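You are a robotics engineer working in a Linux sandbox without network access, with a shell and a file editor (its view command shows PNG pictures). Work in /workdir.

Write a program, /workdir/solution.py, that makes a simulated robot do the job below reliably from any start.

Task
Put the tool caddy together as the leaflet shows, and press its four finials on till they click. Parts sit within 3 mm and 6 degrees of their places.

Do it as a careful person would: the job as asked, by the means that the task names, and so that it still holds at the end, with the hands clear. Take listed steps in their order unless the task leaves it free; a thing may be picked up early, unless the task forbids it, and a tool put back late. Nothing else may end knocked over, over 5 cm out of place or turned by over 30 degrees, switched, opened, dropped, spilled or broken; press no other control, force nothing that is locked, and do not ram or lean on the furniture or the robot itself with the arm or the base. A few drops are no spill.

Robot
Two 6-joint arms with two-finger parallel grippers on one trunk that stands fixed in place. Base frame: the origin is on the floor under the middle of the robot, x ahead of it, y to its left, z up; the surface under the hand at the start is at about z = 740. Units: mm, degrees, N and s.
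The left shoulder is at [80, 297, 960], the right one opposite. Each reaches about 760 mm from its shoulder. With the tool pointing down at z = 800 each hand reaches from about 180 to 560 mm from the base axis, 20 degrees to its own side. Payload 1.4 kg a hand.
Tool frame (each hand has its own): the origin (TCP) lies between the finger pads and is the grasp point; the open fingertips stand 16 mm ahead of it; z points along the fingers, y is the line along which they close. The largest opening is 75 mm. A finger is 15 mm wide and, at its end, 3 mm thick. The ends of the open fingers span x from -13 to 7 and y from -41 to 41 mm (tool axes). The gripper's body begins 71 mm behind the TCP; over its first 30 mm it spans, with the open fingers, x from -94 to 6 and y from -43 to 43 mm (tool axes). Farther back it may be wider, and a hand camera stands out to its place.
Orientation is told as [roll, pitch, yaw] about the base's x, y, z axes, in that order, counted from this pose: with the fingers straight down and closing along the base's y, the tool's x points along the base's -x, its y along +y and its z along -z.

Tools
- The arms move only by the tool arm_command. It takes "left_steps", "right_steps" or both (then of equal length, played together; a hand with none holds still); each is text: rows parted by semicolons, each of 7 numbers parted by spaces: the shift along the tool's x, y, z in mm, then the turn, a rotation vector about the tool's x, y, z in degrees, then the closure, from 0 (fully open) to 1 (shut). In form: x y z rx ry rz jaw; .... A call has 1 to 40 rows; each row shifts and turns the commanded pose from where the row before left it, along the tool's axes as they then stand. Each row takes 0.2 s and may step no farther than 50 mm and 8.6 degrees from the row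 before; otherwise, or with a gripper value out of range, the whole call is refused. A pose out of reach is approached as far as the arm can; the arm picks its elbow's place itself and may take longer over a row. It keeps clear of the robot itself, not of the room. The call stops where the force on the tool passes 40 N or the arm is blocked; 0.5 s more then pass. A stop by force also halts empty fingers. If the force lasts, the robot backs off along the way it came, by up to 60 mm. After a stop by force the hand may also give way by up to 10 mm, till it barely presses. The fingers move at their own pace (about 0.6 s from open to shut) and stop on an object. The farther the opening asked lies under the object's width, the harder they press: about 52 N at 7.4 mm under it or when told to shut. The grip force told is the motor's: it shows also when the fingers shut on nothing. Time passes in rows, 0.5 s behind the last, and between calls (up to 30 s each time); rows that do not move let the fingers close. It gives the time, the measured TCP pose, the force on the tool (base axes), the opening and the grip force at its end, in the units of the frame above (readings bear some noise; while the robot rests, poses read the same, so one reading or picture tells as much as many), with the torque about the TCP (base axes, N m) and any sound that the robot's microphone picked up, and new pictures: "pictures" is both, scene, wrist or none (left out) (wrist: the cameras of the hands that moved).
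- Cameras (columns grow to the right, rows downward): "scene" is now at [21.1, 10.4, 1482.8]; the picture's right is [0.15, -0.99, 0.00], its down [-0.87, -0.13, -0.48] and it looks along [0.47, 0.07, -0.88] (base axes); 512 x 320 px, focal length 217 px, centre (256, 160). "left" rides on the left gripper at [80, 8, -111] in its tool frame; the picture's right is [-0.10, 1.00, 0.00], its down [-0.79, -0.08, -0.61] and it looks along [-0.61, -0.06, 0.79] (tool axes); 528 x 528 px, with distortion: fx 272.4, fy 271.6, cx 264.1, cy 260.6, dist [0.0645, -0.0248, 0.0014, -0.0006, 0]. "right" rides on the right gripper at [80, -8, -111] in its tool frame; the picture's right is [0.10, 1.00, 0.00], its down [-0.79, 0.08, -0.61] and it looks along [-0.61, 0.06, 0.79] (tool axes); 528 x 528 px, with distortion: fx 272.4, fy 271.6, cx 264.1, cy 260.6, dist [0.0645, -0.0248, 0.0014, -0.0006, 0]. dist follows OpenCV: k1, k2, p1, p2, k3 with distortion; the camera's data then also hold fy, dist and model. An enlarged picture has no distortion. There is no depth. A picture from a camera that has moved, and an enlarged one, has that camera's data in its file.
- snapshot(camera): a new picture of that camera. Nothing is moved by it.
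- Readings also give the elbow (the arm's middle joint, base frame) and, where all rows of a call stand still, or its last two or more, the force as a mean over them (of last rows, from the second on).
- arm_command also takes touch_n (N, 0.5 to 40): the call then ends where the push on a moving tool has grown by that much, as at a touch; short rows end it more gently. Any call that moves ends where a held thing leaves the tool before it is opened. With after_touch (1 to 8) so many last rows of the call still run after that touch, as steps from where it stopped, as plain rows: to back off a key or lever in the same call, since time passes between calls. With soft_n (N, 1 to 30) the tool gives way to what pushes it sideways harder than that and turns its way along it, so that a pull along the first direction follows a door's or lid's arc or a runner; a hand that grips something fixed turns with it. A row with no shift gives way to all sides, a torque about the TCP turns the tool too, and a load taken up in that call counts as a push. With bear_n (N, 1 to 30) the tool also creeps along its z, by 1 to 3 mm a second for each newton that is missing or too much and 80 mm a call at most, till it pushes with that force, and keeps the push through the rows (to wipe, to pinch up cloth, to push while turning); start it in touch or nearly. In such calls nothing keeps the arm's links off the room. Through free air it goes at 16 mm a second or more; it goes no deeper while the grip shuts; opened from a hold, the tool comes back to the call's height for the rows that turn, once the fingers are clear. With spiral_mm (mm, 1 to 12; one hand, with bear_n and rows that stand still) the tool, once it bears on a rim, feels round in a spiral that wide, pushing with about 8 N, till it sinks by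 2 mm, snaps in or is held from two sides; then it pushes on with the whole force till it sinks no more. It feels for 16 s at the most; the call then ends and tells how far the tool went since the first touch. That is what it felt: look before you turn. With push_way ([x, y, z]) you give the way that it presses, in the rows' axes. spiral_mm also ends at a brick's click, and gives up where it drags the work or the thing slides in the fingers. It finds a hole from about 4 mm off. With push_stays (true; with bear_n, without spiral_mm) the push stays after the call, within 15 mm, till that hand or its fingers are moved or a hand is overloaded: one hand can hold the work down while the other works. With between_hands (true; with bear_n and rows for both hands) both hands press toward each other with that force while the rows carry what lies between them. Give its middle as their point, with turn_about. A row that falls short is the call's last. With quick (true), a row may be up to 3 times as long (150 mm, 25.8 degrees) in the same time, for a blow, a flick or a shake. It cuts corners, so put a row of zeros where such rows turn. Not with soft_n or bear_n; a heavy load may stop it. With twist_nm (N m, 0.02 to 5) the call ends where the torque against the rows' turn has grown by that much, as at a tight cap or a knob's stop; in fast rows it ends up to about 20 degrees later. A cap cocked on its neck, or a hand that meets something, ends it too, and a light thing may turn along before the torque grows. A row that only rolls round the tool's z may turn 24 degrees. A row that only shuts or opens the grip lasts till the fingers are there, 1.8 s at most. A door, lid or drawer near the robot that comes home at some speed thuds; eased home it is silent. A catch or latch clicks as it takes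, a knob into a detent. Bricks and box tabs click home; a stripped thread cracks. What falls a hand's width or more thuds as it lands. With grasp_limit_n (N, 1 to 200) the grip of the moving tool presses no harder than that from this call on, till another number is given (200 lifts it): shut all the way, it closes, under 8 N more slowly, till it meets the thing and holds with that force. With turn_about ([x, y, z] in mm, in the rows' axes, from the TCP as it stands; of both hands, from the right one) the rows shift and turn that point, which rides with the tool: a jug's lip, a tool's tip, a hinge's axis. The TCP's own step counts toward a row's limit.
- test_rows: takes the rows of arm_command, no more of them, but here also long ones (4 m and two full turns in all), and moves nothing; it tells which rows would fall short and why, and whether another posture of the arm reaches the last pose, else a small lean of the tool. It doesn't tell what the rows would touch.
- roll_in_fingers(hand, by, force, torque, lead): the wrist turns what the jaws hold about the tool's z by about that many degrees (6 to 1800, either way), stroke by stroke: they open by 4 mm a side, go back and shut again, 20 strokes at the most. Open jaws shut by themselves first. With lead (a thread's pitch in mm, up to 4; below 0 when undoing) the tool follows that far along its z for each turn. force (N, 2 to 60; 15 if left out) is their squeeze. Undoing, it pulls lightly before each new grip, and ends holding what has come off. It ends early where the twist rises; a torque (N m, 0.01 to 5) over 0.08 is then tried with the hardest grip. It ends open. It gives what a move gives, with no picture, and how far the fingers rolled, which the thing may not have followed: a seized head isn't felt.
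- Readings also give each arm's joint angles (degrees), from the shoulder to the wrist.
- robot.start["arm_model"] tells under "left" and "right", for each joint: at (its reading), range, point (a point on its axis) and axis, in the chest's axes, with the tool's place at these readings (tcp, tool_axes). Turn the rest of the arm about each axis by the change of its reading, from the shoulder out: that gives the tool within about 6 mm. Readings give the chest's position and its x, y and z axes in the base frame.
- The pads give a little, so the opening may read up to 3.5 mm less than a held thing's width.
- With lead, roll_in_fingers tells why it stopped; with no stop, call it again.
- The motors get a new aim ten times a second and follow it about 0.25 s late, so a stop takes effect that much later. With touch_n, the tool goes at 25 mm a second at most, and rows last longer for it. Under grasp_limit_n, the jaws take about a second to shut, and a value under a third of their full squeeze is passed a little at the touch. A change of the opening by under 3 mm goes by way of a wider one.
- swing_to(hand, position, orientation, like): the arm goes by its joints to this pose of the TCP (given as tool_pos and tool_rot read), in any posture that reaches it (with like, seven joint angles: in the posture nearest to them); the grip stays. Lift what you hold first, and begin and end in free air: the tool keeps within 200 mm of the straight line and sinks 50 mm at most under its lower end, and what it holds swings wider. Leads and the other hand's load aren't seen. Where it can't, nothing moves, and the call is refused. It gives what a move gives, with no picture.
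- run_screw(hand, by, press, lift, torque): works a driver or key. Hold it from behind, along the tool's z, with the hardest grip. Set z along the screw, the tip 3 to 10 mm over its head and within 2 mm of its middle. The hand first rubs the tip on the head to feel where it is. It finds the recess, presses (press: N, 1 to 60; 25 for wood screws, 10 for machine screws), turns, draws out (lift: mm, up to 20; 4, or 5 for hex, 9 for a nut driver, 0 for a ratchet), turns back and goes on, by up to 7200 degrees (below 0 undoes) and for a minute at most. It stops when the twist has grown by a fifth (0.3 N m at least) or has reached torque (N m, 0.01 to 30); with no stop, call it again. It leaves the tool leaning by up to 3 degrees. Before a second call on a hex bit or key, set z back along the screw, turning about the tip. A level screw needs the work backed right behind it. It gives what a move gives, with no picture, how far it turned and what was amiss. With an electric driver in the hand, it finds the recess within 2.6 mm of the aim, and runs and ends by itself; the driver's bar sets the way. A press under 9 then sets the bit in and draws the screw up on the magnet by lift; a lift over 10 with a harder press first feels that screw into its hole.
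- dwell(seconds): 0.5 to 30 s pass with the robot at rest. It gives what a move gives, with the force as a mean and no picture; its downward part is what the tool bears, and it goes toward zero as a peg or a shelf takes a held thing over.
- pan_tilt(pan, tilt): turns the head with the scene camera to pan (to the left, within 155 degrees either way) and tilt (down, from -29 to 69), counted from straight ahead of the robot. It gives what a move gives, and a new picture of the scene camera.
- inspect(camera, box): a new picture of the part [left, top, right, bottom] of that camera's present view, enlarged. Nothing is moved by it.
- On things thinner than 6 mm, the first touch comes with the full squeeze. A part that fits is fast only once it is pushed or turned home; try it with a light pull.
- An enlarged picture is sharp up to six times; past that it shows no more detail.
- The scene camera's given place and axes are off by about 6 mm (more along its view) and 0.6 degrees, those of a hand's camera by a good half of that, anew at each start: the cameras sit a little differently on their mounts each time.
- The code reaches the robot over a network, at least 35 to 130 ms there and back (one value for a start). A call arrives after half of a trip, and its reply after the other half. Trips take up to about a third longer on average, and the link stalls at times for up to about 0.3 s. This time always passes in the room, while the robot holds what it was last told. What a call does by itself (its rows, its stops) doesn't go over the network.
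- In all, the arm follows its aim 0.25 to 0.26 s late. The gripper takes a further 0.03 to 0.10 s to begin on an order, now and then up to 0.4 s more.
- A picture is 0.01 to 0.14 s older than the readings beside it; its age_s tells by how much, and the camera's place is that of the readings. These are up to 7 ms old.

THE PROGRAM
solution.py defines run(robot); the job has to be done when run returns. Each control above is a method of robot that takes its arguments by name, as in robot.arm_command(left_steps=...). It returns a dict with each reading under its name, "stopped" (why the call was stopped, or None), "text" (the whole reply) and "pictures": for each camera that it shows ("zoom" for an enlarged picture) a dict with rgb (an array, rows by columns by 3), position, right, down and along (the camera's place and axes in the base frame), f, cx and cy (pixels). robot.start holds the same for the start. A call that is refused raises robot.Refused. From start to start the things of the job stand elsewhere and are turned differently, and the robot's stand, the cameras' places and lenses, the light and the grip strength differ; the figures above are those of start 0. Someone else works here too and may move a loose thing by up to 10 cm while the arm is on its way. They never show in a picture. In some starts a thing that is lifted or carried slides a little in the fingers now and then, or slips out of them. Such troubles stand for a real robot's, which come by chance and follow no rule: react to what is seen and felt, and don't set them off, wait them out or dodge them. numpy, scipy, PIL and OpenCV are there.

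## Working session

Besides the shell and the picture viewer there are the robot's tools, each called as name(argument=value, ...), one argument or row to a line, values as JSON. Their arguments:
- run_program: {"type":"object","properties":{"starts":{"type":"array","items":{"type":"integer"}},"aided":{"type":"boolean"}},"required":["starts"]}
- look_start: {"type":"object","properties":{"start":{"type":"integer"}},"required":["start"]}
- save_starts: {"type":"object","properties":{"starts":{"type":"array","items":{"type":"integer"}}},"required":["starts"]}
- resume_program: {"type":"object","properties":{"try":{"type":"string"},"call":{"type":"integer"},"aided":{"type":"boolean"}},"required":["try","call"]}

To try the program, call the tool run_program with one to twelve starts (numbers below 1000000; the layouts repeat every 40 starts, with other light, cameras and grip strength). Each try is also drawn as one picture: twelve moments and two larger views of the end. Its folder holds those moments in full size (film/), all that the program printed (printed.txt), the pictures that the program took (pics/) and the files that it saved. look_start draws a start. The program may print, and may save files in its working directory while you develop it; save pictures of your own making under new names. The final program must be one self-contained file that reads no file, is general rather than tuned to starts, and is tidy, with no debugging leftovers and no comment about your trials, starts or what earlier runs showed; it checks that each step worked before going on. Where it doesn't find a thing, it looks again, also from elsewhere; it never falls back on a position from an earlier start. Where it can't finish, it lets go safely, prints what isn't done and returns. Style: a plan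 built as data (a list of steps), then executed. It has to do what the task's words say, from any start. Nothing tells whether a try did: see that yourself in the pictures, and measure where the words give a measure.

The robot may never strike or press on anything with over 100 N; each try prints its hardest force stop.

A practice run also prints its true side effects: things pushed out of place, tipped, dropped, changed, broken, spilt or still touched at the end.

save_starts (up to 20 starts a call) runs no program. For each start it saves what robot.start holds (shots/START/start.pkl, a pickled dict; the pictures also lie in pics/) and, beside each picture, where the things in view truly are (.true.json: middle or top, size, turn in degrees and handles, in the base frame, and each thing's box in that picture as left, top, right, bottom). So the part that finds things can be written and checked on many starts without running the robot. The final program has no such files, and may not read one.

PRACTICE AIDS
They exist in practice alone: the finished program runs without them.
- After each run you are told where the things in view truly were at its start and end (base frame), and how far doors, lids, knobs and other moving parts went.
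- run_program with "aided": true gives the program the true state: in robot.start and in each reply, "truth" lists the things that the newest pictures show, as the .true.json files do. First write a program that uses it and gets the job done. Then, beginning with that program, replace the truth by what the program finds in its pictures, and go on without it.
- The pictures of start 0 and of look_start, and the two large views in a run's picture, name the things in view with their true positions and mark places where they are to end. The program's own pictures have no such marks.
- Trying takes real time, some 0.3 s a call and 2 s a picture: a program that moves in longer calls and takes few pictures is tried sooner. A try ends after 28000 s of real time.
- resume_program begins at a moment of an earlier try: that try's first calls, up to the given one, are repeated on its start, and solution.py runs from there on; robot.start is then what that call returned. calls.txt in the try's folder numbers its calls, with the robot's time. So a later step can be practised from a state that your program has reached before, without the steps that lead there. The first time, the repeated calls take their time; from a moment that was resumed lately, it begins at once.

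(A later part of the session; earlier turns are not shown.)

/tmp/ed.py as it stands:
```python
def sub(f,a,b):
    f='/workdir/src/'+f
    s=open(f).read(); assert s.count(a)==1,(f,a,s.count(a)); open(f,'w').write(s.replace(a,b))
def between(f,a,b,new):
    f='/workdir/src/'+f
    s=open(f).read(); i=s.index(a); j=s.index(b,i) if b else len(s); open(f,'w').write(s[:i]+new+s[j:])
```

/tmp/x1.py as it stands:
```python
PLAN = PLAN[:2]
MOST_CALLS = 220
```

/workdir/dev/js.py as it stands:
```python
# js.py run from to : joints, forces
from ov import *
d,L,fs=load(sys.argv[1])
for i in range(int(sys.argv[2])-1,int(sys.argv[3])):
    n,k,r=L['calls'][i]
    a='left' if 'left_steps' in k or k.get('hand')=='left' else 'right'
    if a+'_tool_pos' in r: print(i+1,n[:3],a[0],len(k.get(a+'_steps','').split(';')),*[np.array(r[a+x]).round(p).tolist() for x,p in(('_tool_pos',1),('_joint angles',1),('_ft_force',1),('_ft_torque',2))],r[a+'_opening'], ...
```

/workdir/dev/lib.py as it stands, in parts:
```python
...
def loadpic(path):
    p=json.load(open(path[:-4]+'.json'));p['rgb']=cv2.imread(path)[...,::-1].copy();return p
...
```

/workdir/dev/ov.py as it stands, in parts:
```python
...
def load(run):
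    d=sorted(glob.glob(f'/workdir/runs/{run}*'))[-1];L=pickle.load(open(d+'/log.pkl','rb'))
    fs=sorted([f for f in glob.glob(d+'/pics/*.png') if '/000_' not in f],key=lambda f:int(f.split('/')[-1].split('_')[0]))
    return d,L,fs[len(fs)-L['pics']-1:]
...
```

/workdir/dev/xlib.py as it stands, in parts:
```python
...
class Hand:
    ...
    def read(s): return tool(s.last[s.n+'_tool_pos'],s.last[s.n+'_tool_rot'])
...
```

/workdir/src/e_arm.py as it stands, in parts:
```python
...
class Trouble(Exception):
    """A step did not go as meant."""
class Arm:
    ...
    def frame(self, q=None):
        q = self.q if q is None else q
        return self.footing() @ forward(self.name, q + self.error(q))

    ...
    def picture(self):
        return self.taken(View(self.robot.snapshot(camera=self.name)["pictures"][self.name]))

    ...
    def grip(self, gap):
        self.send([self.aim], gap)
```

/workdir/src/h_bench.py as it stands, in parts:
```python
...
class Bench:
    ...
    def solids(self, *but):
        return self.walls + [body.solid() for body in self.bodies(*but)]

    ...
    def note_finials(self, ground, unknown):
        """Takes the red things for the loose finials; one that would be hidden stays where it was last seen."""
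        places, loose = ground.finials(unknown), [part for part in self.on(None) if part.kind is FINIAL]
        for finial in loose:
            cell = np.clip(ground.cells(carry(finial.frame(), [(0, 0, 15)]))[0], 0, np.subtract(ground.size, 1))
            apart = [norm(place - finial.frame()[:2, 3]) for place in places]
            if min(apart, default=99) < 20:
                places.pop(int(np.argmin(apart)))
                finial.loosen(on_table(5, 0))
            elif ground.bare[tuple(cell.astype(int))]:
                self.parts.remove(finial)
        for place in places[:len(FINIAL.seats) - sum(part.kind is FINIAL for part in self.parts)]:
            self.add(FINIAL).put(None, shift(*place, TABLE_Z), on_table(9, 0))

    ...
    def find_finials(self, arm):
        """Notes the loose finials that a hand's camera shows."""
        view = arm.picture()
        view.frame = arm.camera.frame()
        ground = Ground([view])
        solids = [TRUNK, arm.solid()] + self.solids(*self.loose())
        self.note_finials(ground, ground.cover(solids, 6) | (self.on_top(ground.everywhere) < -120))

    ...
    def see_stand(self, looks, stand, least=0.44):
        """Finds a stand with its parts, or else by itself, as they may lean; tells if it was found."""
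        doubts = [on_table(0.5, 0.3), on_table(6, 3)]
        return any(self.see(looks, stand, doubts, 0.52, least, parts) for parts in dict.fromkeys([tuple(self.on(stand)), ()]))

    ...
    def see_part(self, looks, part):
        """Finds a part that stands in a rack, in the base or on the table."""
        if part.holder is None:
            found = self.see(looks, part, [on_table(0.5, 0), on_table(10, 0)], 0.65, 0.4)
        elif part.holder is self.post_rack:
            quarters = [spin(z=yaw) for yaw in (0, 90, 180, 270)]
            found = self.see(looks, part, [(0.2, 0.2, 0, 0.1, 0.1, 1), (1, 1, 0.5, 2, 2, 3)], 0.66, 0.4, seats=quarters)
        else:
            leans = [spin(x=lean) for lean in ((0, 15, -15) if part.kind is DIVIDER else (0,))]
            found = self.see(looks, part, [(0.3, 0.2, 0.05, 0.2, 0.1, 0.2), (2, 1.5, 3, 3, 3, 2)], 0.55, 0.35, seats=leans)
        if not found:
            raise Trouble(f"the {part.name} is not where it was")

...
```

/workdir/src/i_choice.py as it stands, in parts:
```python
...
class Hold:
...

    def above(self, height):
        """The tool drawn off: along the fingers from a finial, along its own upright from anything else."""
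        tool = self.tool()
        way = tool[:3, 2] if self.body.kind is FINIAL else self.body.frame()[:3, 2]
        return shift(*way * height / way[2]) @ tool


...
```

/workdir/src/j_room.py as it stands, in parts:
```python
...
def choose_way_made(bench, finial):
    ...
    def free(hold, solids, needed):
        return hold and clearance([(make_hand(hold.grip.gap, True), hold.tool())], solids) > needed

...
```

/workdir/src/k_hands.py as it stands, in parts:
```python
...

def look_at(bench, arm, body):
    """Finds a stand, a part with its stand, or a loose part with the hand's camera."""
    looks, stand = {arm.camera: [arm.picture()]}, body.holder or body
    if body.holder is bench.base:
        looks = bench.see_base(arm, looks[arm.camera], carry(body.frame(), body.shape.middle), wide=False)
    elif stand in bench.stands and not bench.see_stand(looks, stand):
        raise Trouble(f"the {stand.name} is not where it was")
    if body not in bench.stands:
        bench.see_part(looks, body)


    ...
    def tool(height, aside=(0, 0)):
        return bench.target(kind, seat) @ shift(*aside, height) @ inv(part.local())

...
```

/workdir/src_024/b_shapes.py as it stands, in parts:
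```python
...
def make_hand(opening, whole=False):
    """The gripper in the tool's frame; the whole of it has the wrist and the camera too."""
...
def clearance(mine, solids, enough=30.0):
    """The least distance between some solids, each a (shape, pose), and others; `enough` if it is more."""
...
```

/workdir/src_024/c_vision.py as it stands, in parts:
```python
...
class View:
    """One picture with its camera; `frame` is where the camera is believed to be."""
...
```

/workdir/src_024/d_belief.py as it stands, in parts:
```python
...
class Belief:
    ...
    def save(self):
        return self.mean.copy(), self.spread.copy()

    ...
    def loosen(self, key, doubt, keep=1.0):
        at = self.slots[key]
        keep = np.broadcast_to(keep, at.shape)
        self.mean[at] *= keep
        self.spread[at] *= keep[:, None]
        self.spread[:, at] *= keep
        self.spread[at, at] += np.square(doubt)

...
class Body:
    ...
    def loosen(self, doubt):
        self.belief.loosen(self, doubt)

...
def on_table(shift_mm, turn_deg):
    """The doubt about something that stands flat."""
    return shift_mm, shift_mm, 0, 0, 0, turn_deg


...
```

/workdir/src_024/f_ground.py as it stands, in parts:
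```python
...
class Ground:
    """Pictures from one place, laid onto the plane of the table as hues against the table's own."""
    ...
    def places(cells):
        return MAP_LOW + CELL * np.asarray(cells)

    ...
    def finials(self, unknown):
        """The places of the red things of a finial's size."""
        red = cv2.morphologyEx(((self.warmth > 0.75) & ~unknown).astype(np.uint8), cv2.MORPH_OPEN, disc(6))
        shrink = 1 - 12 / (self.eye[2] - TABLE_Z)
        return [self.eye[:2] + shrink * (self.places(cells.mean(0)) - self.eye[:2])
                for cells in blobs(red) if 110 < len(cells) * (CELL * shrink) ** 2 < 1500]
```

run_program(
  starts=[138,98,178],
)

```text
start 138: the program ran to its end; ended at 72 s after 34 calls; force stops 0; side effects: none; picture: runs/027_start138/film.png
truly, at the start (base frame, mm): caddy base middle [363.0, 55.0, 748.0], turned 145.0 degrees; grooved post middle [271.0, -196.0, 793.0], turned -61.0 degrees; grooved post middle [299.0, -247.0, 793.0], turned -151.0 degrees; grooved post middle [327.0, -298.0, 793.0], turned 29.0 degrees; grooved post middle [355.0, -349.0, 793.0], turned -61.0 degrees; cross divider middle [297.0, 327.0, 777.0], turned -99.0 degrees; short panel middle [381.0, 314.0, 781.0], turned -99.0 degrees; long panel middle [464.0, 302.0, 781.0], turned -99.0 degrees; cross divider middle [339.0, 321.0, 777.0], turned -99.0 degrees; short panel middle [422.0, 308.0, 781.0], turned -99.0 degrees; long panel middle [505.0, 295.0, 781.0], turned -99.0 degrees; handle board middle [547.0, 289.0, 807.0], turned -99.0 degrees; turned finial middle [203.0, -126.0, 753.0], turned -92.0 degrees; turned finial middle [360.0, -127.0, 753.0], turned 8.0 degrees; turned finial middle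 [520.0, -263.0, 753.0], turned 62.0 degrees; post rack middle [313.0, -272.0, 750.0], turned -61.0 degrees
truly, at the end (base frame, mm): caddy base middle [363.0, 55.0, 748.0], turned 145.0 degrees; grooved post middle [271.0, -196.0, 793.0], turned -61.0 degrees; grooved post middle [299.0, -247.0, 793.0], turned -151.0 degrees; grooved post middle [327.0, -298.0, 793.0], turned 29.0 degrees; grooved post middle [355.0, -349.0, 793.0], turned -61.0 degrees; cross divider middle [297.0, 327.0, 777.0], turned -99.0 degrees; short panel middle [381.0, 314.0, 781.0], turned -99.0 degrees; long panel middle [464.0, 302.0, 781.0], turned -99.0 degrees; cross divider middle [339.0, 321.0, 777.0], turned -99.0 degrees; short panel middle [422.0, 308.0, 781.0], turned -99.0 degrees; long panel middle [505.0, 295.0, 781.0], turned -99.0 degrees; handle board middle [547.0, 289.0, 807.0], turned -99.0 degrees; turned finial middle [282.0, -75.0, 753.0], turned -147.0 degrees; turned finial middle [360.0, -127.0, 753.0], turned 8.0 degrees; turned finial middle [170.0, 50.0, 753.0], turned 95.0 degrees; turned finial middle [520.0, -263.0, 753.0], turned 62.0 degrees
The caddy is put together.
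real 96 s, calls 34

start 98: the program ran to its end; ended at 74 s after 34 calls; force stops 0; side effects: none; picture: runs/027_start98/film.png
truly, at the start (base frame, mm): caddy base middle [363.0, 55.0, 748.0], turned 145.0 degrees; grooved post middle [271.0, -196.0, 793.0], turned -61.0 degrees; grooved post middle [299.0, -247.0, 793.0], turned -151.0 degrees; grooved post middle [327.0, -298.0, 793.0], turned 29.0 degrees; grooved post middle [354.0, -349.0, 793.0], turned -61.0 degrees; cross divider middle [298.0, 327.0, 777.0], turned -99.0 degrees; short panel middle [381.0, 314.0, 781.0], turned -99.0 degrees; long panel middle [464.0, 301.0, 781.0], turned -99.0 degrees; cross divider middle [339.0, 320.0, 777.0], turned -99.0 degrees; short panel middle [422.0, 308.0, 781.0], turned -99.0 degrees; long panel middle [505.0, 295.0, 781.0], turned -99.0 degrees; handle board middle [547.0, 289.0, 807.0], turned -99.0 degrees; turned finial middle [203.0, -126.0, 753.0], turned -92.0 degrees; turned finial middle [360.0, -127.0, 753.0], turned 8.0 degrees; turned finial middle [170.0, 50.0, 753.0], turned 95.0 degrees; turned finial middle [519.0, -263.0, 753.0], turned 62.0 degrees
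truly, at the end (base frame, mm): caddy base middle [363.0, 55.0, 748.0], turned 145.0 degrees; grooved post middle [271.0, -196.0, 793.0], turned -61.0 degrees; grooved post middle [299.0, -247.0, 793.0], turned -151.0 degrees; grooved post middle [327.0, -298.0, 793.0], turned 29.0 degrees; grooved post middle [354.0, -349.0, 793.0], turned -61.0 degrees; cross divider middle [298.0, 327.0, 777.0], turned -99.0 degrees; short panel middle [381.0, 314.0, 781.0], turned -99.0 degrees; long panel middle [464.0, 301.0, 781.0], turned -99.0 degrees; cross divider middle [339.0, 320.0, 777.0], turned -99.0 degrees; short panel middle [422.0, 308.0, 781.0], turned -99.0 degrees; long panel middle [505.0, 295.0, 781.0], turned -99.0 degrees; handle board middle [547.0, 289.0, 807.0], turned -99.0 degrees; turned finial middle [283.0, -75.0, 753.0], turned -147.0 degrees; turned finial middle [360.0, -127.0, 753.0], turned 8.0 degrees; turned finial middle [170.0, 50.0, 753.0], turned 95.0 degrees; turned finial middle [519.0, -263.0, 753.0], turned 62.0 degrees
The caddy is put together.
real 97 s, calls 34

start 178: the program ran to its end; ended at 119 s after 55 calls; force stops 0; side effects: none; picture: runs/027_start178/film.png
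truly, at the start (base frame, mm): caddy base middle [363.0, 55.0, 748.0], turned 145.0 degrees; grooved post middle [271.0, -196.0, 793.0], turned -61.0 degrees; grooved post middle [299.0, -247.0, 793.0], turned -151.0 degrees; grooved post middle [327.0, -298.0, 793.0], turned 29.0 degrees; grooved post middle [354.0, -349.0, 793.0], turned -61.0 degrees; cross divider middle [298.0, 327.0, 777.0], turned -99.0 degrees; short panel middle [381.0, 314.0, 781.0], turned -99.0 degrees; long panel middle [464.0, 301.0, 781.0], turned -99.0 degrees; cross divider middle [339.0, 320.0, 777.0], turned -99.0 degrees; short panel middle [422.0, 308.0, 781.0], turned -99.0 degrees; long panel middle [505.0, 295.0, 781.0], turned -99.0 degrees; handle board middle [547.0, 289.0, 807.0], turned -99.0 degrees; turned finial middle [203.0, -126.0, 753.0], turned -92.0 degrees; turned finial middle [360.0, -127.0, 753.0], turned 8.0 degrees; turned finial middle [519.0, -263.0, 753.0], turned 62.0 degrees; post rack middle [313.0, -273.0, 750.0], turned -61.0 degrees
truly, at the end (base frame, mm): caddy base middle [363.0, 55.0, 748.0], turned 145.0 degrees; grooved post middle [275.0, -212.0, 793.0], turned -63.0 degrees; grooved post middle [304.0, -262.0, 793.0], turned -150.0 degrees; grooved post middle [333.0, -312.0, 793.0], turned 30.0 degrees; grooved post middle [362.0, -362.0, 793.0], turned -60.0 degrees; cross divider middle [298.0, 327.0, 777.0], turned -99.0 degrees; short panel middle [381.0, 314.0, 781.0], turned -99.0 degrees; long panel middle [464.0, 301.0, 781.0], turned -99.0 degrees; cross divider middle [339.0, 320.0, 777.0], turned -99.0 degrees; short panel middle [422.0, 308.0, 781.0], turned -99.0 degrees; long panel middle [505.0, 295.0, 781.0],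 turned -99.0 degrees; handle board middle [547.0, 289.0, 807.0], turned -99.0 degrees; turned finial middle [258.0, -57.0, 753.0], turned -41.0 degrees; turned finial middle [360.0, -127.0, 753.0], turned 8.0 degrees; turned finial middle [170.0, 50.0, 753.0], turned 95.0 degrees; turned finial middle [519.0, -263.0, 753.0], turned 62.0 degrees
Trouble in the step 'gather the finials': the finial is not where it was.
The caddy is put together.
real 166 s, calls 55
```

```bash
cd /workdir && cut -c1-170 runs/027_start178/log.txt | sed -n 8,60p; cut -c1-170 runs/027_start138/log.txt | sed -n 8,40p; cd dev; python js.py 027_start178 10 30 | cut -c1-190
```

```text
[10] base [359.59  55.71 756.  ] 144.41
[10] panel rack [420.25 309.11 760.  ] -99.01
[10] post rack [ 308.49 -271.7   760.  ] -61.72
[10] finial [ 515.07 -263.45  740.  ] 0.0
[10] finial [ 353.78 -126.77  740.  ] 0.0
[10] finial [ 203.84 -126.72  740.  ] 0.0
[16] obs7 r finial s=0.86 [-2.7 -5.1  5.6] [-1.3  2.9 -0.3] 0.6s
[19] obs8 r finial s=0.79 [-0.7  0.2  0. ] [-0.3 -0.5  0.4] 0.4s
[19] pre-grasp 0 [ 1.45 -1.73  0.62]
[20] down [-1.46 -0.56 -1.  ] [-0.31  0.08  0.26]
[22] opening 23.1
[26] obs9 r finial s=0.89 [-0.5  0.2 -1.1] [ 0.2 -0.1 -0. ] 0.4s
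[34] obs10 r finial s=0.85 [-0.7 -0.8  0.4] [-0.2  0.2 -0.1] 0.4s
[36] obs11 r finial s=0.18 [ 0. -0.  0.] [0. 0. 0.] 0.4s
[36] obs12 r finial s=0.42 [ 56.8 -41.6   0.5] [-0.3 -0.1  0.2] 0.2s
[39] obs13 r finial s=0.07 [-0. -0.  0.] [ 0. -0. -0.] 0.5s
[39] obs14 r finial s=0.00 [-0. -0.  0.] [ 0. -0. -0.] 0.4s
[39] TROUBLE the finial is not where it was 
[50] obs15 h base s=0.93 [ 0.7 -0.4 -0. ] [ 0.  -0.   0.4] 0.3s
[51] obs16 h panel rack s=0.80 [ 1.4 -1.9 -0. ] [ 0. -0.  1.] 1.1s
[52] obs17 h post rack s=0.80 [-1.5 -0.4 -0.2] [ 0.  0. -0.] 0.5s
[52] base [360.13  55.57 756.  ] 144.36
[52] panel rack [420.9  308.93 760.  ] -99.03
[52] post rack [ 314.19 -286.58  760.  ] -60.01
[52] finial [ 515.07 -263.45  740.  ] 0.0
[52] finial [ 353.78 -126.77  740.  ] 0.0
[52] finial [253.91 -49.   740.  ] 74.99
[10] base [360.92  55.22 756.  ] -35.45
[10] panel rack [420.79 308.69 760.  ] -98.85
[10] post rack [ 310.5  -272.28  760.  ] -61.57
[10] finial [ 510.01 -258.07  740.  ] 0.0
[10] finial [ 352.58 -124.23  740.  ] 0.0
[16] obs7 r finial s=0.79 [ 8.8 16.6  6. ] [-0.7  1.7 -0. ] 0.6s
[19] obs8 r finial s=0.83 [ 0.2 -0.1  0.4] [ 0.1  0.2 -0.1] 0.3s
[19] pre-grasp 0 [ 1.3  -1.05  0.24]
[20] down [ 1.53 -0.53  0.97] [-0.08  0.28  0.08]
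[22] opening 23.5
[26] obs9 r finial s=0.98 [0.6 0.  0.7] [-0. -0. -0.] 0.4s
[34] obs10 r finial s=0.88 [1.1 1.3 1.3] [ 0.3  0.1 -0.5] 0.4s
11 arm r 24 [264.4, -267.3, 1004.5] [-15.3, -18.4, 0.0, 118.2, 80.8, 45.4, -93.3] [0.4, 2.4, 2.0] [-0.14, 0.04, -0.02] 75.0 
12 arm l 25 [274.2, 118.0, 957.2] [46.0, 9.5, 0.0, 99.5, 71.8, 88.9, -44.1] [1.0, 0.3, 2.0] [-0.03, -0.09, 0.03] 74.7 
14 arm l 18 [261.1, 283.6, 998.0] [-18.1, -12.4, 0.0, 115.0, 80.6, 49.2, -67.2] [3.3, 0.9, 2.0] [0.08, -0.01, 0.05] 74.7 
15 arm r 29 [219.2, -113.9, 829.6] [44.2, 26.8, 0.0, 112.1, 55.6, 85.8, 13.6] [1.2, -0.7, 3.0] [0.04, 0.06, 0.07] 46.0 
17 arm r 5 [213.1, -122.0, 805.5] [43.1, 30.9, 0.0, 114.0, 52.4, 84.5, 12.6] [-1.6, 1.5, 2.7] [-0.13, -0.01, -0.07] 46.0 
18 arm r 8 [210.4, -124.7, 795.2] [43.5, 32.4, 0.0, 115.0, 50.6, 85.1, 12.8] [1.2, -1.2, 2.7] [0.03, 0.05, 0.03] 46.0 
20 arm r 9 [205.0, -126.5, 764.8] [43.9, 36.2, 0.0, 117.7, 43.7, 85.1, 13.3] [0.5, 0.1, 2.0] [-0.01, 0.09, 0.03] 46.0 
21 arm r 3 [205.3, -126.1, 764.8] [43.9, 36.2, 0.0, 117.7, 43.6, 85.0, 13.3] [-1.0, -1.3, 0.3] [0.02, 0.0, 0.0] 46.0 
22 arm r 1 [205.5, -126.2, 764.8] [43.8, 36.2, 0.0, 117.7, 43.6, 85.0, 13.3] [-0.3, -1.3, 0.3] [0.0, -0.04, 0.01] 23.1 
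23 arm r 9 [210.6, -123.9, 783.3] [43.5, 34.0, 0.0, 115.5, 48.1, 85.1, 13.0] [-0.3, 1.0, -3.4] [0.05, 0.0, -0.07] 23.1 
24 arm r 5 [211.1, -123.8, 797.3] [43.5, 31.8, 0.0, 115.0, 50.6, 85.1, 12.9] [-1.3, 0.0, -3.5] [0.08, -0.03, -0.1] 23.1 
25 arm r 14 [259.4, -52.8, 800.2] [55.5, 45.4, 0.0, 88.9, 62.4, 93.5, -19.3] [-3.5, -5.1, 1.1] [0.09, -0.01, -0.08] 23.2 
27 arm r 4 [261.0, -50.5, 787.4] [55.6, 47.0, 0.0, 89.0, 60.3, 93.5, -19.3] [0.0, 0.3, 1.9] [-0.01, 0.05, -0.09] 23.2 
28 arm r 8 [260.1, -52.2, 776.7] [55.6, 48.3, 0.0, 89.6, 58.7, 93.7, -19.0] [1.4, -0.6, 2.0] [-0.01, 0.15, 0.03] 23.2 
29 arm r 9 [259.3, -52.6, 764.1] [55.9, 49.9, 0.0, 90.1, 56.7, 94.2, -18.7] [-0.6, -1.2, 4.7] [0.09, 0.02, 0.05] 23.2 
30 arm r 3 [259.5, -52.5, 764.6] [55.9, 49.9, 0.0, 90.1, 56.8, 94.2, -18.7] [-1.0, -1.0, 0.3] [0.08, -0.04, 0.0] 23.2 
```

View /workdir/runs/027_start178/film.png

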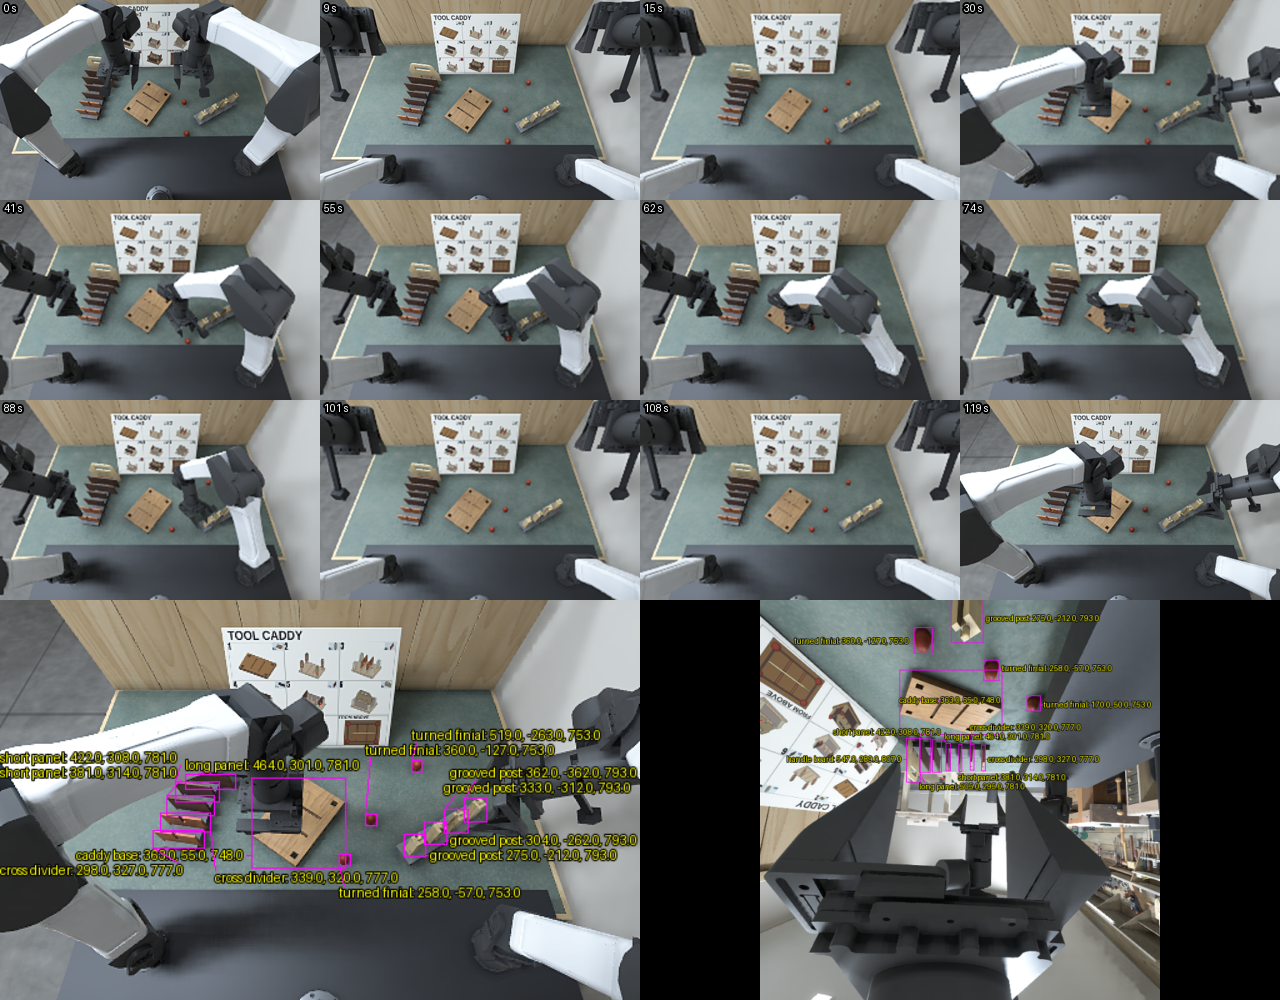

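```bash
cd /workdir/dev && python - <<'E'
from ov import *
ims=[]
for run in ('027_start178','027_start138','027_start98'):
    d,L,fs=load(run)
    f=[f for f in fs if 'left' in f][0];print(f)
    v=View(loadpic(f));ims.append(np.clip(v.rgb,0,255).astype(np.uint8))
    g=Ground([v]);print(g.finials(np.zeros(g.size,bool)))
    print([(o['things'][0][0],o['before'][:3,3]) for o in L['obs'][7:]])
save(ims,3,scale=.8)
E
cd ..; grep -h -E 'obs[0-9]+ [lr] finial' runs/02[456]_start*/log.txt | sed 's/.*s=\([0-9.]*\).*/\1/' | sort -n | awk '{a[int($1*20)]++} END{for(k=0;k<=20;k++) if(a[k]) printf "%.2f:%d ", k/20, a[k]}'
```

```text
/workdir/runs/027_start178/pics/017_left.png
[array([ 192.19, -150.83]), array([ 352.9, -143. ]), array([157.97,  34.09])]
[('finial', array([ 203.84, -126.72,  740.  ])), ('finial', array([ 203.  , -121.36,  740.  ])), ('finial', array([255.67, -49.93, 775.82])), ('finial', array([255.24, -49.5 , 740.  ])), ('finial', array([ 193.47, -146.12,  740.  ])), ('finial', array([ 193.47, -146.12,  740.  ])), ('finial', array([ 248.77, -186.43,  740.  ])), ('finial', array([ 248.77, -186.43,  740.  ])), ('base', array([360.,  55., 756.])), ('panel rack', array([422.5, 310. , 760. ])), ('post rack', array([ 315. , -287.5,  760. ]))]
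/workdir/runs/027_start138/pics/017_left.png
[array([ 192.61, -158.41]), array([ 355.9 , -150.66]), array([158.21,  29.94]), array([ 690.42, -246.52])]
[('finial', array([ 193.04, -146.4 ,  740.  ])), ('finial', array([ 200.06, -126.24,  740.  ])), ('finial', array([282.62, -73.49, 773.35])), ('finial', array([278.78, -75.12, 740.  ]))]
/workdir/runs/027_start98/pics/017_left.png
[array([ 188.86, -153.71]), array([ 349.04, -147.91]), array([157.54,  31.71])]
[('finial', array([ 189.16, -147.39,  740.  ])), ('finial', array([ 198.45, -127.58,  740.  ])), ('finial', array([280.06, -75.82, 772.35])), ('finial', array([279.44, -75.09, 740.  ]))]
0.00:1 0.05:5 0.10:2 0.15:1 0.20:1 0.30:1 0.50:3 0.55:4 0.60:7 0.65:13 0.70:41 0.75:104 0.80:144 0.85:92 0.90:55 0.95:2 
```

View /workdir/pics/m.png

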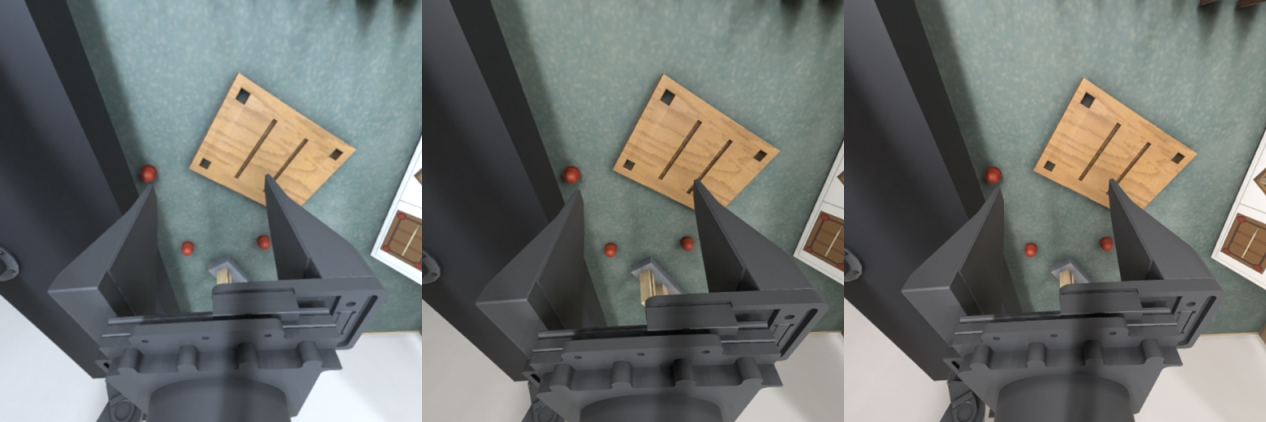

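```bash
cd /workdir && cat > /tmp/e4.py <<'E'
exec(open('/tmp/ed.py').read())
sub('h_bench.py','''        """Notes the loose finials that a hand's camera shows."""
        view = arm.picture()
        view.frame = arm.camera.frame()
''','''        """Notes the loose finials that a hand's camera shows, taking its bearings from a stand."""
        view = arm.picture()
        any(self.see_stand({arm.camera: [view]}, stand, 0.6) for stand in self.stands)
        view.frame = arm.camera.frame()
''')
sub('h_bench.py','''            if min(apart, default=99) < 20:
                places.pop(int(np.argmin(apart)))
                finial.loosen(on_table(5, 0))
''','''            if min(apart, default=99) < 35:
                places.pop(int(np.argmin(apart)))
                finial.loosen(on_table(max(5, min(apart) / 2), 0))
''')
sub('h_bench.py','[on_table(0.5, 0), on_table(10, 0)], 0.65, 0.4)','[on_table(0.5, 0), on_table(10, 0)], 0.65, 0.48)')
sub('k_hands.py','''    look_at(bench, arm, body)
    side = 1
''','''    look_at(bench, arm, body)
    if clearance([hold.hand()], bench.solids(body, body.holder)) < -7:
        raise Trouble(f"there is no room for the hand at the {body.name}")
    side = 1
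''')
sub('i_choice.py','''    def above(self, height):''','''    def hand(self):
        return make_hand(round(self.grip.gap), True), self.tool()

    def above(self, height):''')
sub('j_room.py','clearance([(make_hand(hold.grip.gap, True), hold.tool())], solids)','clearance([hold.hand()], solids)')
E
python /tmp/e4.py; grep -n "see_stand" -A4 src/h_bench.py | sed -n 1,20p; ./build.sh /tmp/x1.py
```

```text
164:        any(self.see_stand({arm.camera: [view]}, stand, 0.6) for stand in self.stands)
165-        view.frame = arm.camera.frame()
166-        ground = Ground([view])
167-        solids = [TRUNK, arm.solid()] + self.solids(*self.loose())
168-        self.note_finials(ground, ground.cover(solids, 6) | (self.on_top(ground.everywhere) < -120))
--
198:    def see_stand(self, looks, stand, least=0.44):
199-        """Finds a stand with its parts, or else by itself, as they may lean; tells if it was found."""
200-        doubts = [on_table(0.5, 0.3), on_table(6, 3)]
201-        return any(self.see(looks, stand, doubts, 0.52, least, parts) for parts in dict.fromkeys([tuple(self.on(stand)), ()]))
202-
--
205:        found = self.see_stand({arm.camera: views}, self.base, 0.44 if wide else 0.36)
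206-        watched = self.watch(arm, point, wide)
207-        if not found and (wide or not watched):
208-            raise Trouble("the base is not where it was")
209-        return {arm.camera: views} | watched
2043 solution.py
```

```bash
cd /workdir && python - <<'E'
exec(open('/tmp/ed.py').read())
sub('h_bench.py','''        any(self.see_stand({arm.camera: [view]}, stand, 0.6) for stand in self.stands)
''','''        self.see_stand({arm.camera: [view]}, self.base, 0.52)
''')
sub('h_bench.py','taking its bearings from a stand','taking its bearings from the base')
E
./build.sh /tmp/x1.py
```

```text
2043 solution.py
```

run_program(
  starts=[138,98,178,218],
)

```text
start 138: the program ran to its end; ended at 167 s after 83 calls; force stops 0; side effects: none; picture: runs/028_start138/film.png
truly, at the start (base frame, mm): caddy base middle [363.0, 55.0, 748.0], turned 145.0 degrees; grooved post middle [271.0, -196.0, 793.0], turned -61.0 degrees; grooved post middle [299.0, -247.0, 793.0], turned -151.0 degrees; grooved post middle [327.0, -298.0, 793.0], turned 29.0 degrees; grooved post middle [355.0, -349.0, 793.0], turned -61.0 degrees; cross divider middle [297.0, 327.0, 777.0], turned -99.0 degrees; short panel middle [381.0, 314.0, 781.0], turned -99.0 degrees; long panel middle [464.0, 302.0, 781.0], turned -99.0 degrees; cross divider middle [339.0, 321.0, 777.0], turned -99.0 degrees; short panel middle [422.0, 308.0, 781.0], turned -99.0 degrees; long panel middle [505.0, 295.0, 781.0], turned -99.0 degrees; handle board middle [547.0, 289.0, 807.0], turned -99.0 degrees; turned finial middle [203.0, -126.0, 753.0], turned -92.0 degrees; turned finial middle [360.0, -127.0, 753.0], turned 8.0 degrees; turned finial middle [520.0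, -263.0, 753.0], turned 62.0 degrees; post rack middle [313.0, -272.0, 750.0], turned -61.0 degrees
truly, at the end (base frame, mm): caddy base middle [423.0, 82.0, 748.0], turned 114.0 degrees; grooved post middle [271.0, -196.0, 793.0], turned -61.0 degrees; grooved post middle [299.0, -247.0, 793.0], turned -151.0 degrees; grooved post middle [327.0, -298.0, 793.0], turned 29.0 degrees; grooved post middle [355.0, -349.0, 793.0], turned -61.0 degrees; cross divider middle [297.0, 327.0, 777.0], turned -99.0 degrees; short panel middle [381.0, 314.0, 781.0], turned -99.0 degrees; long panel middle [464.0, 302.0, 781.0], turned -99.0 degrees; cross divider middle [339.0, 321.0, 777.0], turned -99.0 degrees; short panel middle [422.0, 308.0, 781.0], turned -99.0 degrees; long panel middle [505.0, 295.0, 781.0], turned -99.0 degrees; handle board middle [547.0, 289.0, 807.0], turned -99.0 degrees; turned finial middle [279.0, -77.0, 753.0], turned -146.0 degrees; turned finial middle [360.0, -127.0, 753.0], turned 8.0 degrees; turned finial middle [252.0, 78.0, 753.0], turned 6.0 degrees; turned finial middle [520.0, -263.0, 753.0], turned 62.0 degrees
The caddy is put together.
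real 205 s, calls 83

start 98: the program ran to its end; ended at 322 s after 156 calls; force stops 0; side effects: none; picture: runs/028_start98/film.png
truly, at the start (base frame, mm): caddy base middle [363.0, 55.0, 748.0], turned 145.0 degrees; grooved post middle [271.0, -196.0, 793.0], turned -61.0 degrees; grooved post middle [299.0, -247.0, 793.0], turned -151.0 degrees; grooved post middle [327.0, -298.0, 793.0], turned 29.0 degrees; grooved post middle [354.0, -349.0, 793.0], turned -61.0 degrees; cross divider middle [298.0, 327.0, 777.0], turned -99.0 degrees; short panel middle [381.0, 314.0, 781.0], turned -99.0 degrees; long panel middle [464.0, 301.0, 781.0], turned -99.0 degrees; cross divider middle [339.0, 320.0, 777.0], turned -99.0 degrees; short panel middle [422.0, 308.0, 781.0], turned -99.0 degrees; long panel middle [505.0, 295.0, 781.0], turned -99.0 degrees; handle board middle [547.0, 289.0, 807.0], turned -99.0 degrees; turned finial middle [203.0, -126.0, 753.0], turned -92.0 degrees; turned finial middle [360.0, -127.0, 753.0], turned 8.0 degrees; turned finial middle [170.0, 50.0, 753.0], turned 95.0 degrees; turned finial middle [519.0, -263.0, 753.0], turned 62.0 degrees
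truly, at the end (base frame, mm): caddy base middle [421.0, 82.0, 748.0], turned 114.0 degrees; grooved post middle [356.0, -203.0, 793.0], turned -55.0 degrees; grooved post middle [388.0, -251.0, 793.0], turned -145.0 degrees; grooved post middle [422.0, -298.0, 793.0], turned 29.0 degrees; grooved post middle [454.0, -345.0, 793.0], turned -55.0 degrees; cross divider middle [298.0, 327.0, 777.0], turned -99.0 degrees; short panel middle [381.0, 314.0, 781.0], turned -99.0 degrees; long panel middle [464.0, 301.0, 781.0], turned -99.0 degrees; cross divider middle [339.0, 320.0, 777.0], turned -99.0 degrees; short panel middle [422.0, 308.0, 781.0], turned -99.0 degrees; long panel middle [505.0, 295.0, 781.0], turned -99.0 degrees; handle board middle [547.0, 289.0, 807.0], turned -99.0 degrees; turned finial middle [252.0, 104.0, 753.0], turned 174.0 degrees; turned finial middle [278.0, 25.0, 753.0], turned -5.0 degrees; turned finial middle [253.0, -49.0, 753.0], turned 126.0 degrees; turned finial middle [519.0, -263.0, 753.0], turned 62.0 degrees
Trouble in the step 'gather the finials': the finial is not where it was.
Trouble in the step 'gather the finials': the right arm fell short by 54 mm.
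The caddy is put together.
real 438 s, calls 156

start 178: the program ran to its end; ended at 166 s after 82 calls; force stops 0; side effects: none; picture: runs/028_start178/film.png
truly, at the start (base frame, mm): caddy base middle [363.0, 55.0, 748.0], turned 145.0 degrees; grooved post middle [271.0, -196.0, 793.0], turned -61.0 degrees; grooved post middle [299.0, -247.0, 793.0], turned -151.0 degrees; grooved post middle [327.0, -298.0, 793.0], turned 29.0 degrees; grooved post middle [354.0, -349.0, 793.0], turned -61.0 degrees; cross divider middle [298.0, 327.0, 777.0], turned -99.0 degrees; short panel middle [381.0, 314.0, 781.0], turned -99.0 degrees; long panel middle [464.0, 301.0, 781.0], turned -99.0 degrees; cross divider middle [339.0, 320.0, 777.0], turned -99.0 degrees; short panel middle [422.0, 308.0, 781.0], turned -99.0 degrees; long panel middle [505.0, 295.0, 781.0], turned -99.0 degrees; handle board middle [547.0, 289.0, 807.0], turned -99.0 degrees; turned finial middle [203.0, -126.0, 753.0], turned -92.0 degrees; turned finial middle [360.0, -127.0, 753.0], turned 8.0 degrees; turned finial middle [519.0, -263.0, 753.0], turned 62.0 degrees; post rack middle [313.0, -273.0, 750.0], turned -61.0 degrees
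truly, at the end (base frame, mm): caddy base middle [422.0, 82.0, 748.0], turned 114.0 degrees; grooved post middle [271.0, -196.0, 793.0], turned -61.0 degrees; grooved post middle [299.0, -247.0, 793.0], turned -151.0 degrees; grooved post middle [327.0, -298.0, 793.0], turned 29.0 degrees; grooved post middle [354.0, -349.0, 793.0], turned -61.0 degrees; cross divider middle [298.0, 327.0, 777.0], turned -99.0 degrees; short panel middle [381.0, 314.0, 781.0], turned -99.0 degrees; long panel middle [464.0, 301.0, 781.0], turned -99.0 degrees; cross divider middle [339.0, 320.0, 777.0], turned -99.0 degrees; short panel middle [422.0, 308.0, 781.0], turned -99.0 degrees; long panel middle [505.0, 295.0, 781.0], turned -99.0 degrees; handle board middle [547.0, 289.0, 807.0], turned -99.0 degrees; turned finial middle [281.0, -78.0, 753.0], turned -143.0 degrees; turned finial middle [360.0, -127.0, 753.0], turned 8.0 degrees; turned finial middle [253.0, 78.0, 753.0], turned 6.0 degrees; turned finial middle [519.0, -263.0, 753.0], turned 62.0 degrees
The caddy is put together.
real 206 s, calls 82

start 218: the program ran to its end; ended at 187 s after 93 calls; force stops 0; side effects: none; picture: runs/028_start218/film.png
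truly, at the start (base frame, mm): caddy base middle [363.0, 55.0, 748.0], turned 145.0 degrees; grooved post middle [271.0, -196.0, 793.0], turned -61.0 degrees; grooved post middle [299.0, -247.0, 793.0], turned -151.0 degrees; grooved post middle [327.0, -298.0, 793.0], turned 29.0 degrees; grooved post middle [355.0, -349.0, 793.0], turned -61.0 degrees; cross divider middle [297.0, 327.0, 777.0], turned -99.0 degrees; short panel middle [381.0, 314.0, 781.0], turned -99.0 degrees; long panel middle [464.0, 302.0, 781.0], turned -99.0 degrees; cross divider middle [339.0, 321.0, 777.0], turned -99.0 degrees; short panel middle [422.0, 308.0, 781.0], turned -99.0 degrees; long panel middle [505.0, 295.0, 781.0], turned -99.0 degrees; handle board middle [547.0, 289.0, 807.0], turned -99.0 degrees; turned finial middle [203.0, -126.0, 753.0], turned -92.0 degrees; turned finial middle [360.0, -127.0, 753.0], turned 8.0 degrees; turned finial middle [520.0, -263.0, 753.0], turned 62.0 degrees; post rack middle [313.0, -272.0, 750.0], turned -61.0 degrees
truly, at the end (base frame, mm): caddy base middle [422.0, 82.0, 748.0], turned 115.0 degrees; grooved post middle [271.0, -196.0, 793.0], turned -61.0 degrees; grooved post middle [299.0, -247.0, 793.0], turned -151.0 degrees; grooved post middle [327.0, -298.0, 793.0], turned 29.0 degrees; grooved post middle [355.0, -349.0, 793.0], turned -61.0 degrees; cross divider middle [297.0, 327.0, 777.0], turned -99.0 degrees; short panel middle [381.0, 314.0, 781.0], turned -99.0 degrees; long panel middle [464.0, 302.0, 781.0], turned -99.0 degrees; cross divider middle [339.0, 321.0, 777.0], turned -99.0 degrees; short panel middle [422.0, 308.0, 781.0], turned -99.0 degrees; long panel middle [505.0, 295.0, 781.0],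 turned -99.0 degrees; handle board middle [547.0, 289.0, 807.0], turned -99.0 degrees; turned finial middle [276.0, -49.0, 751.0], turned 172.0 degrees; turned finial middle [360.0, -127.0, 753.0], turned 8.0 degrees; turned finial middle [252.0, 102.0, 753.0], turned 5.0 degrees; turned finial middle [520.0, -263.0, 753.0], turned 62.0 degrees
Trouble in the step 'gather the finials': the right arm was stopped (stopped in row 14 (right hand): the held thing left the tool; the commanded pose is now the measured one).
The caddy is put together.
real 226 s, calls 93
```

```bash
cd /workdir && grep -v -E 'haul|pre-grasp|down' runs/028_start98/log.txt | cut -c1-200 | sed -n 8,90p; echo; grep -v -E 'haul' runs/028_start218/log.txt | cut -c1-200 | sed -n 13,40p;  cd dev; python js.py 028_start218 20 27 | cut -c1-190
```

```text
[10] base [357.55  55.76 756.  ] -35.46
[10] panel rack [417.46 309.27 760.  ] -98.84
[10] post rack [ 307.22 -271.74  760.  ] -61.57
[10] finial [ 510.2  -260.53  740.  ] 0.0
[10] finial [ 350.98 -126.01  740.  ] 0.0
[13] obs7 l base s=0.91 [  1.  -13.9  -2.3] [-3.4  0.   0.7] 0.9s
[16] obs8 r finial s=0.18 [ 0. -0.  0.] [-0.  0. -0.] 0.6s
[16] obs9 r finial s=0.29 [ 0. -0.  0.] [-0.  0. -0.] 0.5s
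[16] TROUBLE the finial is not where it was 
[27] obs10 h base s=0.92 [-1.6  0.5 -0.1] [-0.   0.   0.5] 0.4s
[28] obs11 h panel rack s=0.77 [ 0.5 -0.7 -0. ] [ 0.  -0.   1.1] 0.8s
[29] obs12 h post rack s=0.84 [ 1.5 -0.   0. ] [-0.   0.  -1.7] 0.7s
[29] base [361.53  53.8  756.  ] -35.53
[29] panel rack [421.78 307.24 760.  ] -98.9
[29] post rack [ 310.79 -273.64  760.  ] -61.65
[29] finial [ 510.2  -260.53  740.  ] 0.0
[29] finial [ 350.98 -126.01  740.  ] 0.0
[29] finial [168.87  50.92 740.  ] 0.0
[32] obs13 l base s=0.90 [ 1.1 -0.5  0. ] [-0.1 -0.1  0.1] 0.5s
[32] SLIDE base [361.74  53.67] -> [421.74  83.67] -30.0 left base 12.27
[34] obs14 l base s=0.85 [3.7 4.9 1. ] [ 0.7 -1.   0.5] 0.6s
[37] obs15 l base s=0.80 [ 0.9 -2.1  0.3] [-0.  -0.2 -0.3] 0.6s
[40] opening 48.8
[53] obs16 l base s=0.81 [ 0.5 -1.7  1.7] [ 0.  -0.1  0.3] 0.7s
[53] slid [ 0.36 -0.21  0.  ] -0.07
[56] obs17 l finial s=0.71 [-1.  -1.9  0.1] [0. 0. 0.] 0.4s
[59] obs18 l finial s=0.78 [ 0.3 -0.2  0.2] [-0. -0.  0.] 0.2s
[62] opening 24.9
[66] obs19 l finial s=0.93 [1.3 0.2 2.7] [ 0.  0. -0.] 0.4s
[74] obs20 l finial s=0.76 [0.4 0.9 0.4] [-0.  0.  0.] 0.4s
[77] obs21 r finial s=0.76 [ 8.5 -3.   1.1] [-1.4 -0.4 -0.2] 0.7s
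[80] obs22 r finial s=0.79 [ 0.4 -0.8 -0.5] [0.2 0.9 0.4] 0.4s
[84] opening 24.2
[88] obs23 r finial s=0.90 [-0.1 -0.   0.9] [0. 0. 0.] 0.3s
[96] obs24 r finial s=0.75 [0.5 1.1 1.1] [ 0.2 -0.2 -0.1] 0.5s
[96] SLIDE post rack [ 312.1  -273.38] -> [ 402.1  -273.38] -0.0 right post 8.2
[98] obs25 r post rack s=0.80 [-2.2 -4.  -0.9] [-0.5  0.7  1.9] 1.1s
[98] obs26 r post s=0.76 [0. 0. 0.] [-0.  -0.1 -0.4] 0.3s
[101] obs27 r post rack s=0.81 [-1.3  0.3 -0.7] [-0.   0.   0.3] 0.6s
[101] obs28 r post s=0.77 [-0.   0.1  0. ] [-0.   0.   0.3] 0.3s
[104] opening 20.9
[117] obs29 r post rack s=0.56 [-0.3 -4.7 -0.3] [0.2 0.2 6.5] 0.9s
[117] slid [ 3.8  -0.02  0.  ] 6.63
[118] SHORT 54.47 ["row 19 (row 19: the arm would meet the robot's body; short by 4.0 mm and 2.0 degrees)"]
[119] TROUBLE the right arm fell short by 54 mm 
[130] obs30 h base s=0.93 [ 0.5 -2.  -0. ] [-0.   0.   2.1] 0.5s
[131] obs31 h panel rack s=0.77 [-0.2  0.   0. ] [0.  0.  1.2] 0.6s
[132] obs32 h post rack s=0.69 [ 0.1 -1.  -0.3] [0.  0.  1.1] 1.0s
[132] base [420.94  81.32 756.  ] -65.93
[132] panel rack [422.54 307.66 760.  ] -98.82
[132] post rack [ 404.21 -275.58  760.  ] -54.91
[132] finial [ 510.2  -260.53  740.  ] 0.0
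[132] finial [280.86  24.32 740.  ] 74.95
[132] finial [253.28 -49.35 740.  ] 29.78
[132] finial [ 168.2  -184.81  740.  ] 0.0
[134] obs33 l finial s=0.79 [-0.5 -5.5  0.7] [-0.1 -0.   0. ] 0.6s
[137] obs34 l finial s=0.82 [ 1.3 -0.9  1. ] [-0.2 -0.1  0. ] 0.3s
[141] opening 23.4
[148] obs35 l finial s=0.96 [1.6 0.  1.2] [ 0. -0. -0.] 0.3s
[156] obs36 l finial s=0.72 [-0.9  0.3  0.4] [ 0.  0. -0.] 0.4s

[10] finial [ 205.8  -123.64  740.  ] 0.0
[13] obs7 l base s=0.92 [ -2.4 -15.1  -2.4] [-3.3 -0.2  0.8] 0.8s
[16] obs8 r finial s=0.80 [-4.  -5.8  5.8] [-0.4  1.9 -0.1] 0.7s
[19] obs9 r finial s=0.86 [-0.2  0.5  0.6] [-0.4  0.1  0.4] 0.2s
[19] pre-grasp 0 [ 0.13 -0.68  0.85]
[20] down [ 0.11  0.76 -0.73] [-0.17  0.11 -0.05]
[22] opening 24.2
[25] STOPPED stopped in row 14 (right hand): the held thing left the tool; the commanded pose is now the measured one
[25] TROUBLE the right arm was stopped (stopped in row 14 (right hand): the held thing left the tool; the commanded pose is now the measured one) 
[37] obs10 h base s=0.93 [-0.4 -0.6 -0.1] [-0.   0.   0.8] 0.4s
[38] obs11 h panel rack s=0.80 [ 1.8 -1.6 -0. ] [ 0.  -0.   1.4] 0.7s
[39] obs12 h post rack s=0.87 [0.6 0.2 0. ] [-0.   0.  -1.3] 0.6s
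[39] base [364.48  54.84 756.  ] -35.2
[39] panel rack [423.31 308.62 760.  ] -98.6
[39] post rack [ 315.59 -272.86  760.  ] -61.32
[39] finial [ 517.45 -258.15  740.  ] 0.0
[39] finial [ 357.84 -123.95  740.  ] 0.0
[39] finial [171.83  50.55 740.  ] 0.0
[39] finial [275.05 -52.98 740.  ] 0.0
[39] SLIDE base [364.48  54.84] -> [424.48  84.84] -30.0 left base 12.27
[42] obs13 l base s=0.91 [ 3.2 -0.3  0.9] [ 0.4 -0.7  0.2] 0.6s
[45] obs14 l base s=0.84 [1.  0.7 0.5] [ 0.  -0.1  0. ] 0.3s
[45] pre-grasp 0 [-1.31  0.21  1.68]
[46] down [-1.55  2.38 -6.  ] [-0.27 -0.31  0.41]
[50] obs15 l base s=0.83 [0.8 0.1 0.5] [ 0.  -0.1  0. ] 0.5s
[50] pre-grasp -0.0 [-0.55  1.99  2.75]
[53] obs16 l base s=0.85 [ 0.   0.1 -0.1] [ 0. -0. -0.] 0.4s
[53] pre-grasp -0.0 [-0.27 -0.85 -0.98]
20 arm r 9 [204.6, -125.3, 764.9] [37.9, 47.3, 0.0, 106.6, 56.5, 77.9, 19.2] [1.2, -0.4, 2.9] [-0.06, 0.06, 0.09] 46.1 
21 arm r 3 [205.0, -125.4, 764.8] [37.8, 47.3, 0.0, 106.6, 56.5, 77.9, 19.2] [-1.0, -0.5, 0.0] [-0.02, -0.02, 0.01] 46.1 
22 arm r 1 [205.0, -125.5, 764.8] [37.8, 47.3, 0.0, 106.6, 56.5, 77.9, 19.2] [-1.2, -1.0, 0.1] [0.0, 0.0, 0.01] 24.2 
23 arm r 9 [215.7, -121.9, 782.4] [37.2, 46.3, 0.0, 103.1, 61.3, 78.3, 18.8] [-1.0, 0.3, -3.4] [0.07, -0.01, -0.09] 24.2 
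24 arm r 5 [216.6, -121.9, 795.0] [37.2, 44.5, 0.0, 102.8, 63.6, 78.5, 18.8] [-0.6, 0.2, -2.7] [0.11, -0.01, -0.09] 24.2 
25 arm r 14 [281.8, -78.4, 795.8] [26.1, 44.7, 0.0, 100.0, 56.0, 65.0, 51.3] [0.8, -0.6, 0.2] [0.01, 0.0, 0.02] 0.0 
26 arm r 3 [281.9, -78.5, 795.7] [26.1, 44.7, 0.0, 100.0, 56.0, 65.0, 51.3] [-1.9, -0.8, -0.2] [-0.03, -0.04, 0.05] 0.0 
27 arm r 1 [282.0, -78.5, 795.7] [26.1, 44.7, 0.0, 99.9, 56.0, 65.0, 51.2] [-2.6, -0.7, 1.1] [0.01, -0.04, 0.01] 8.0 
```

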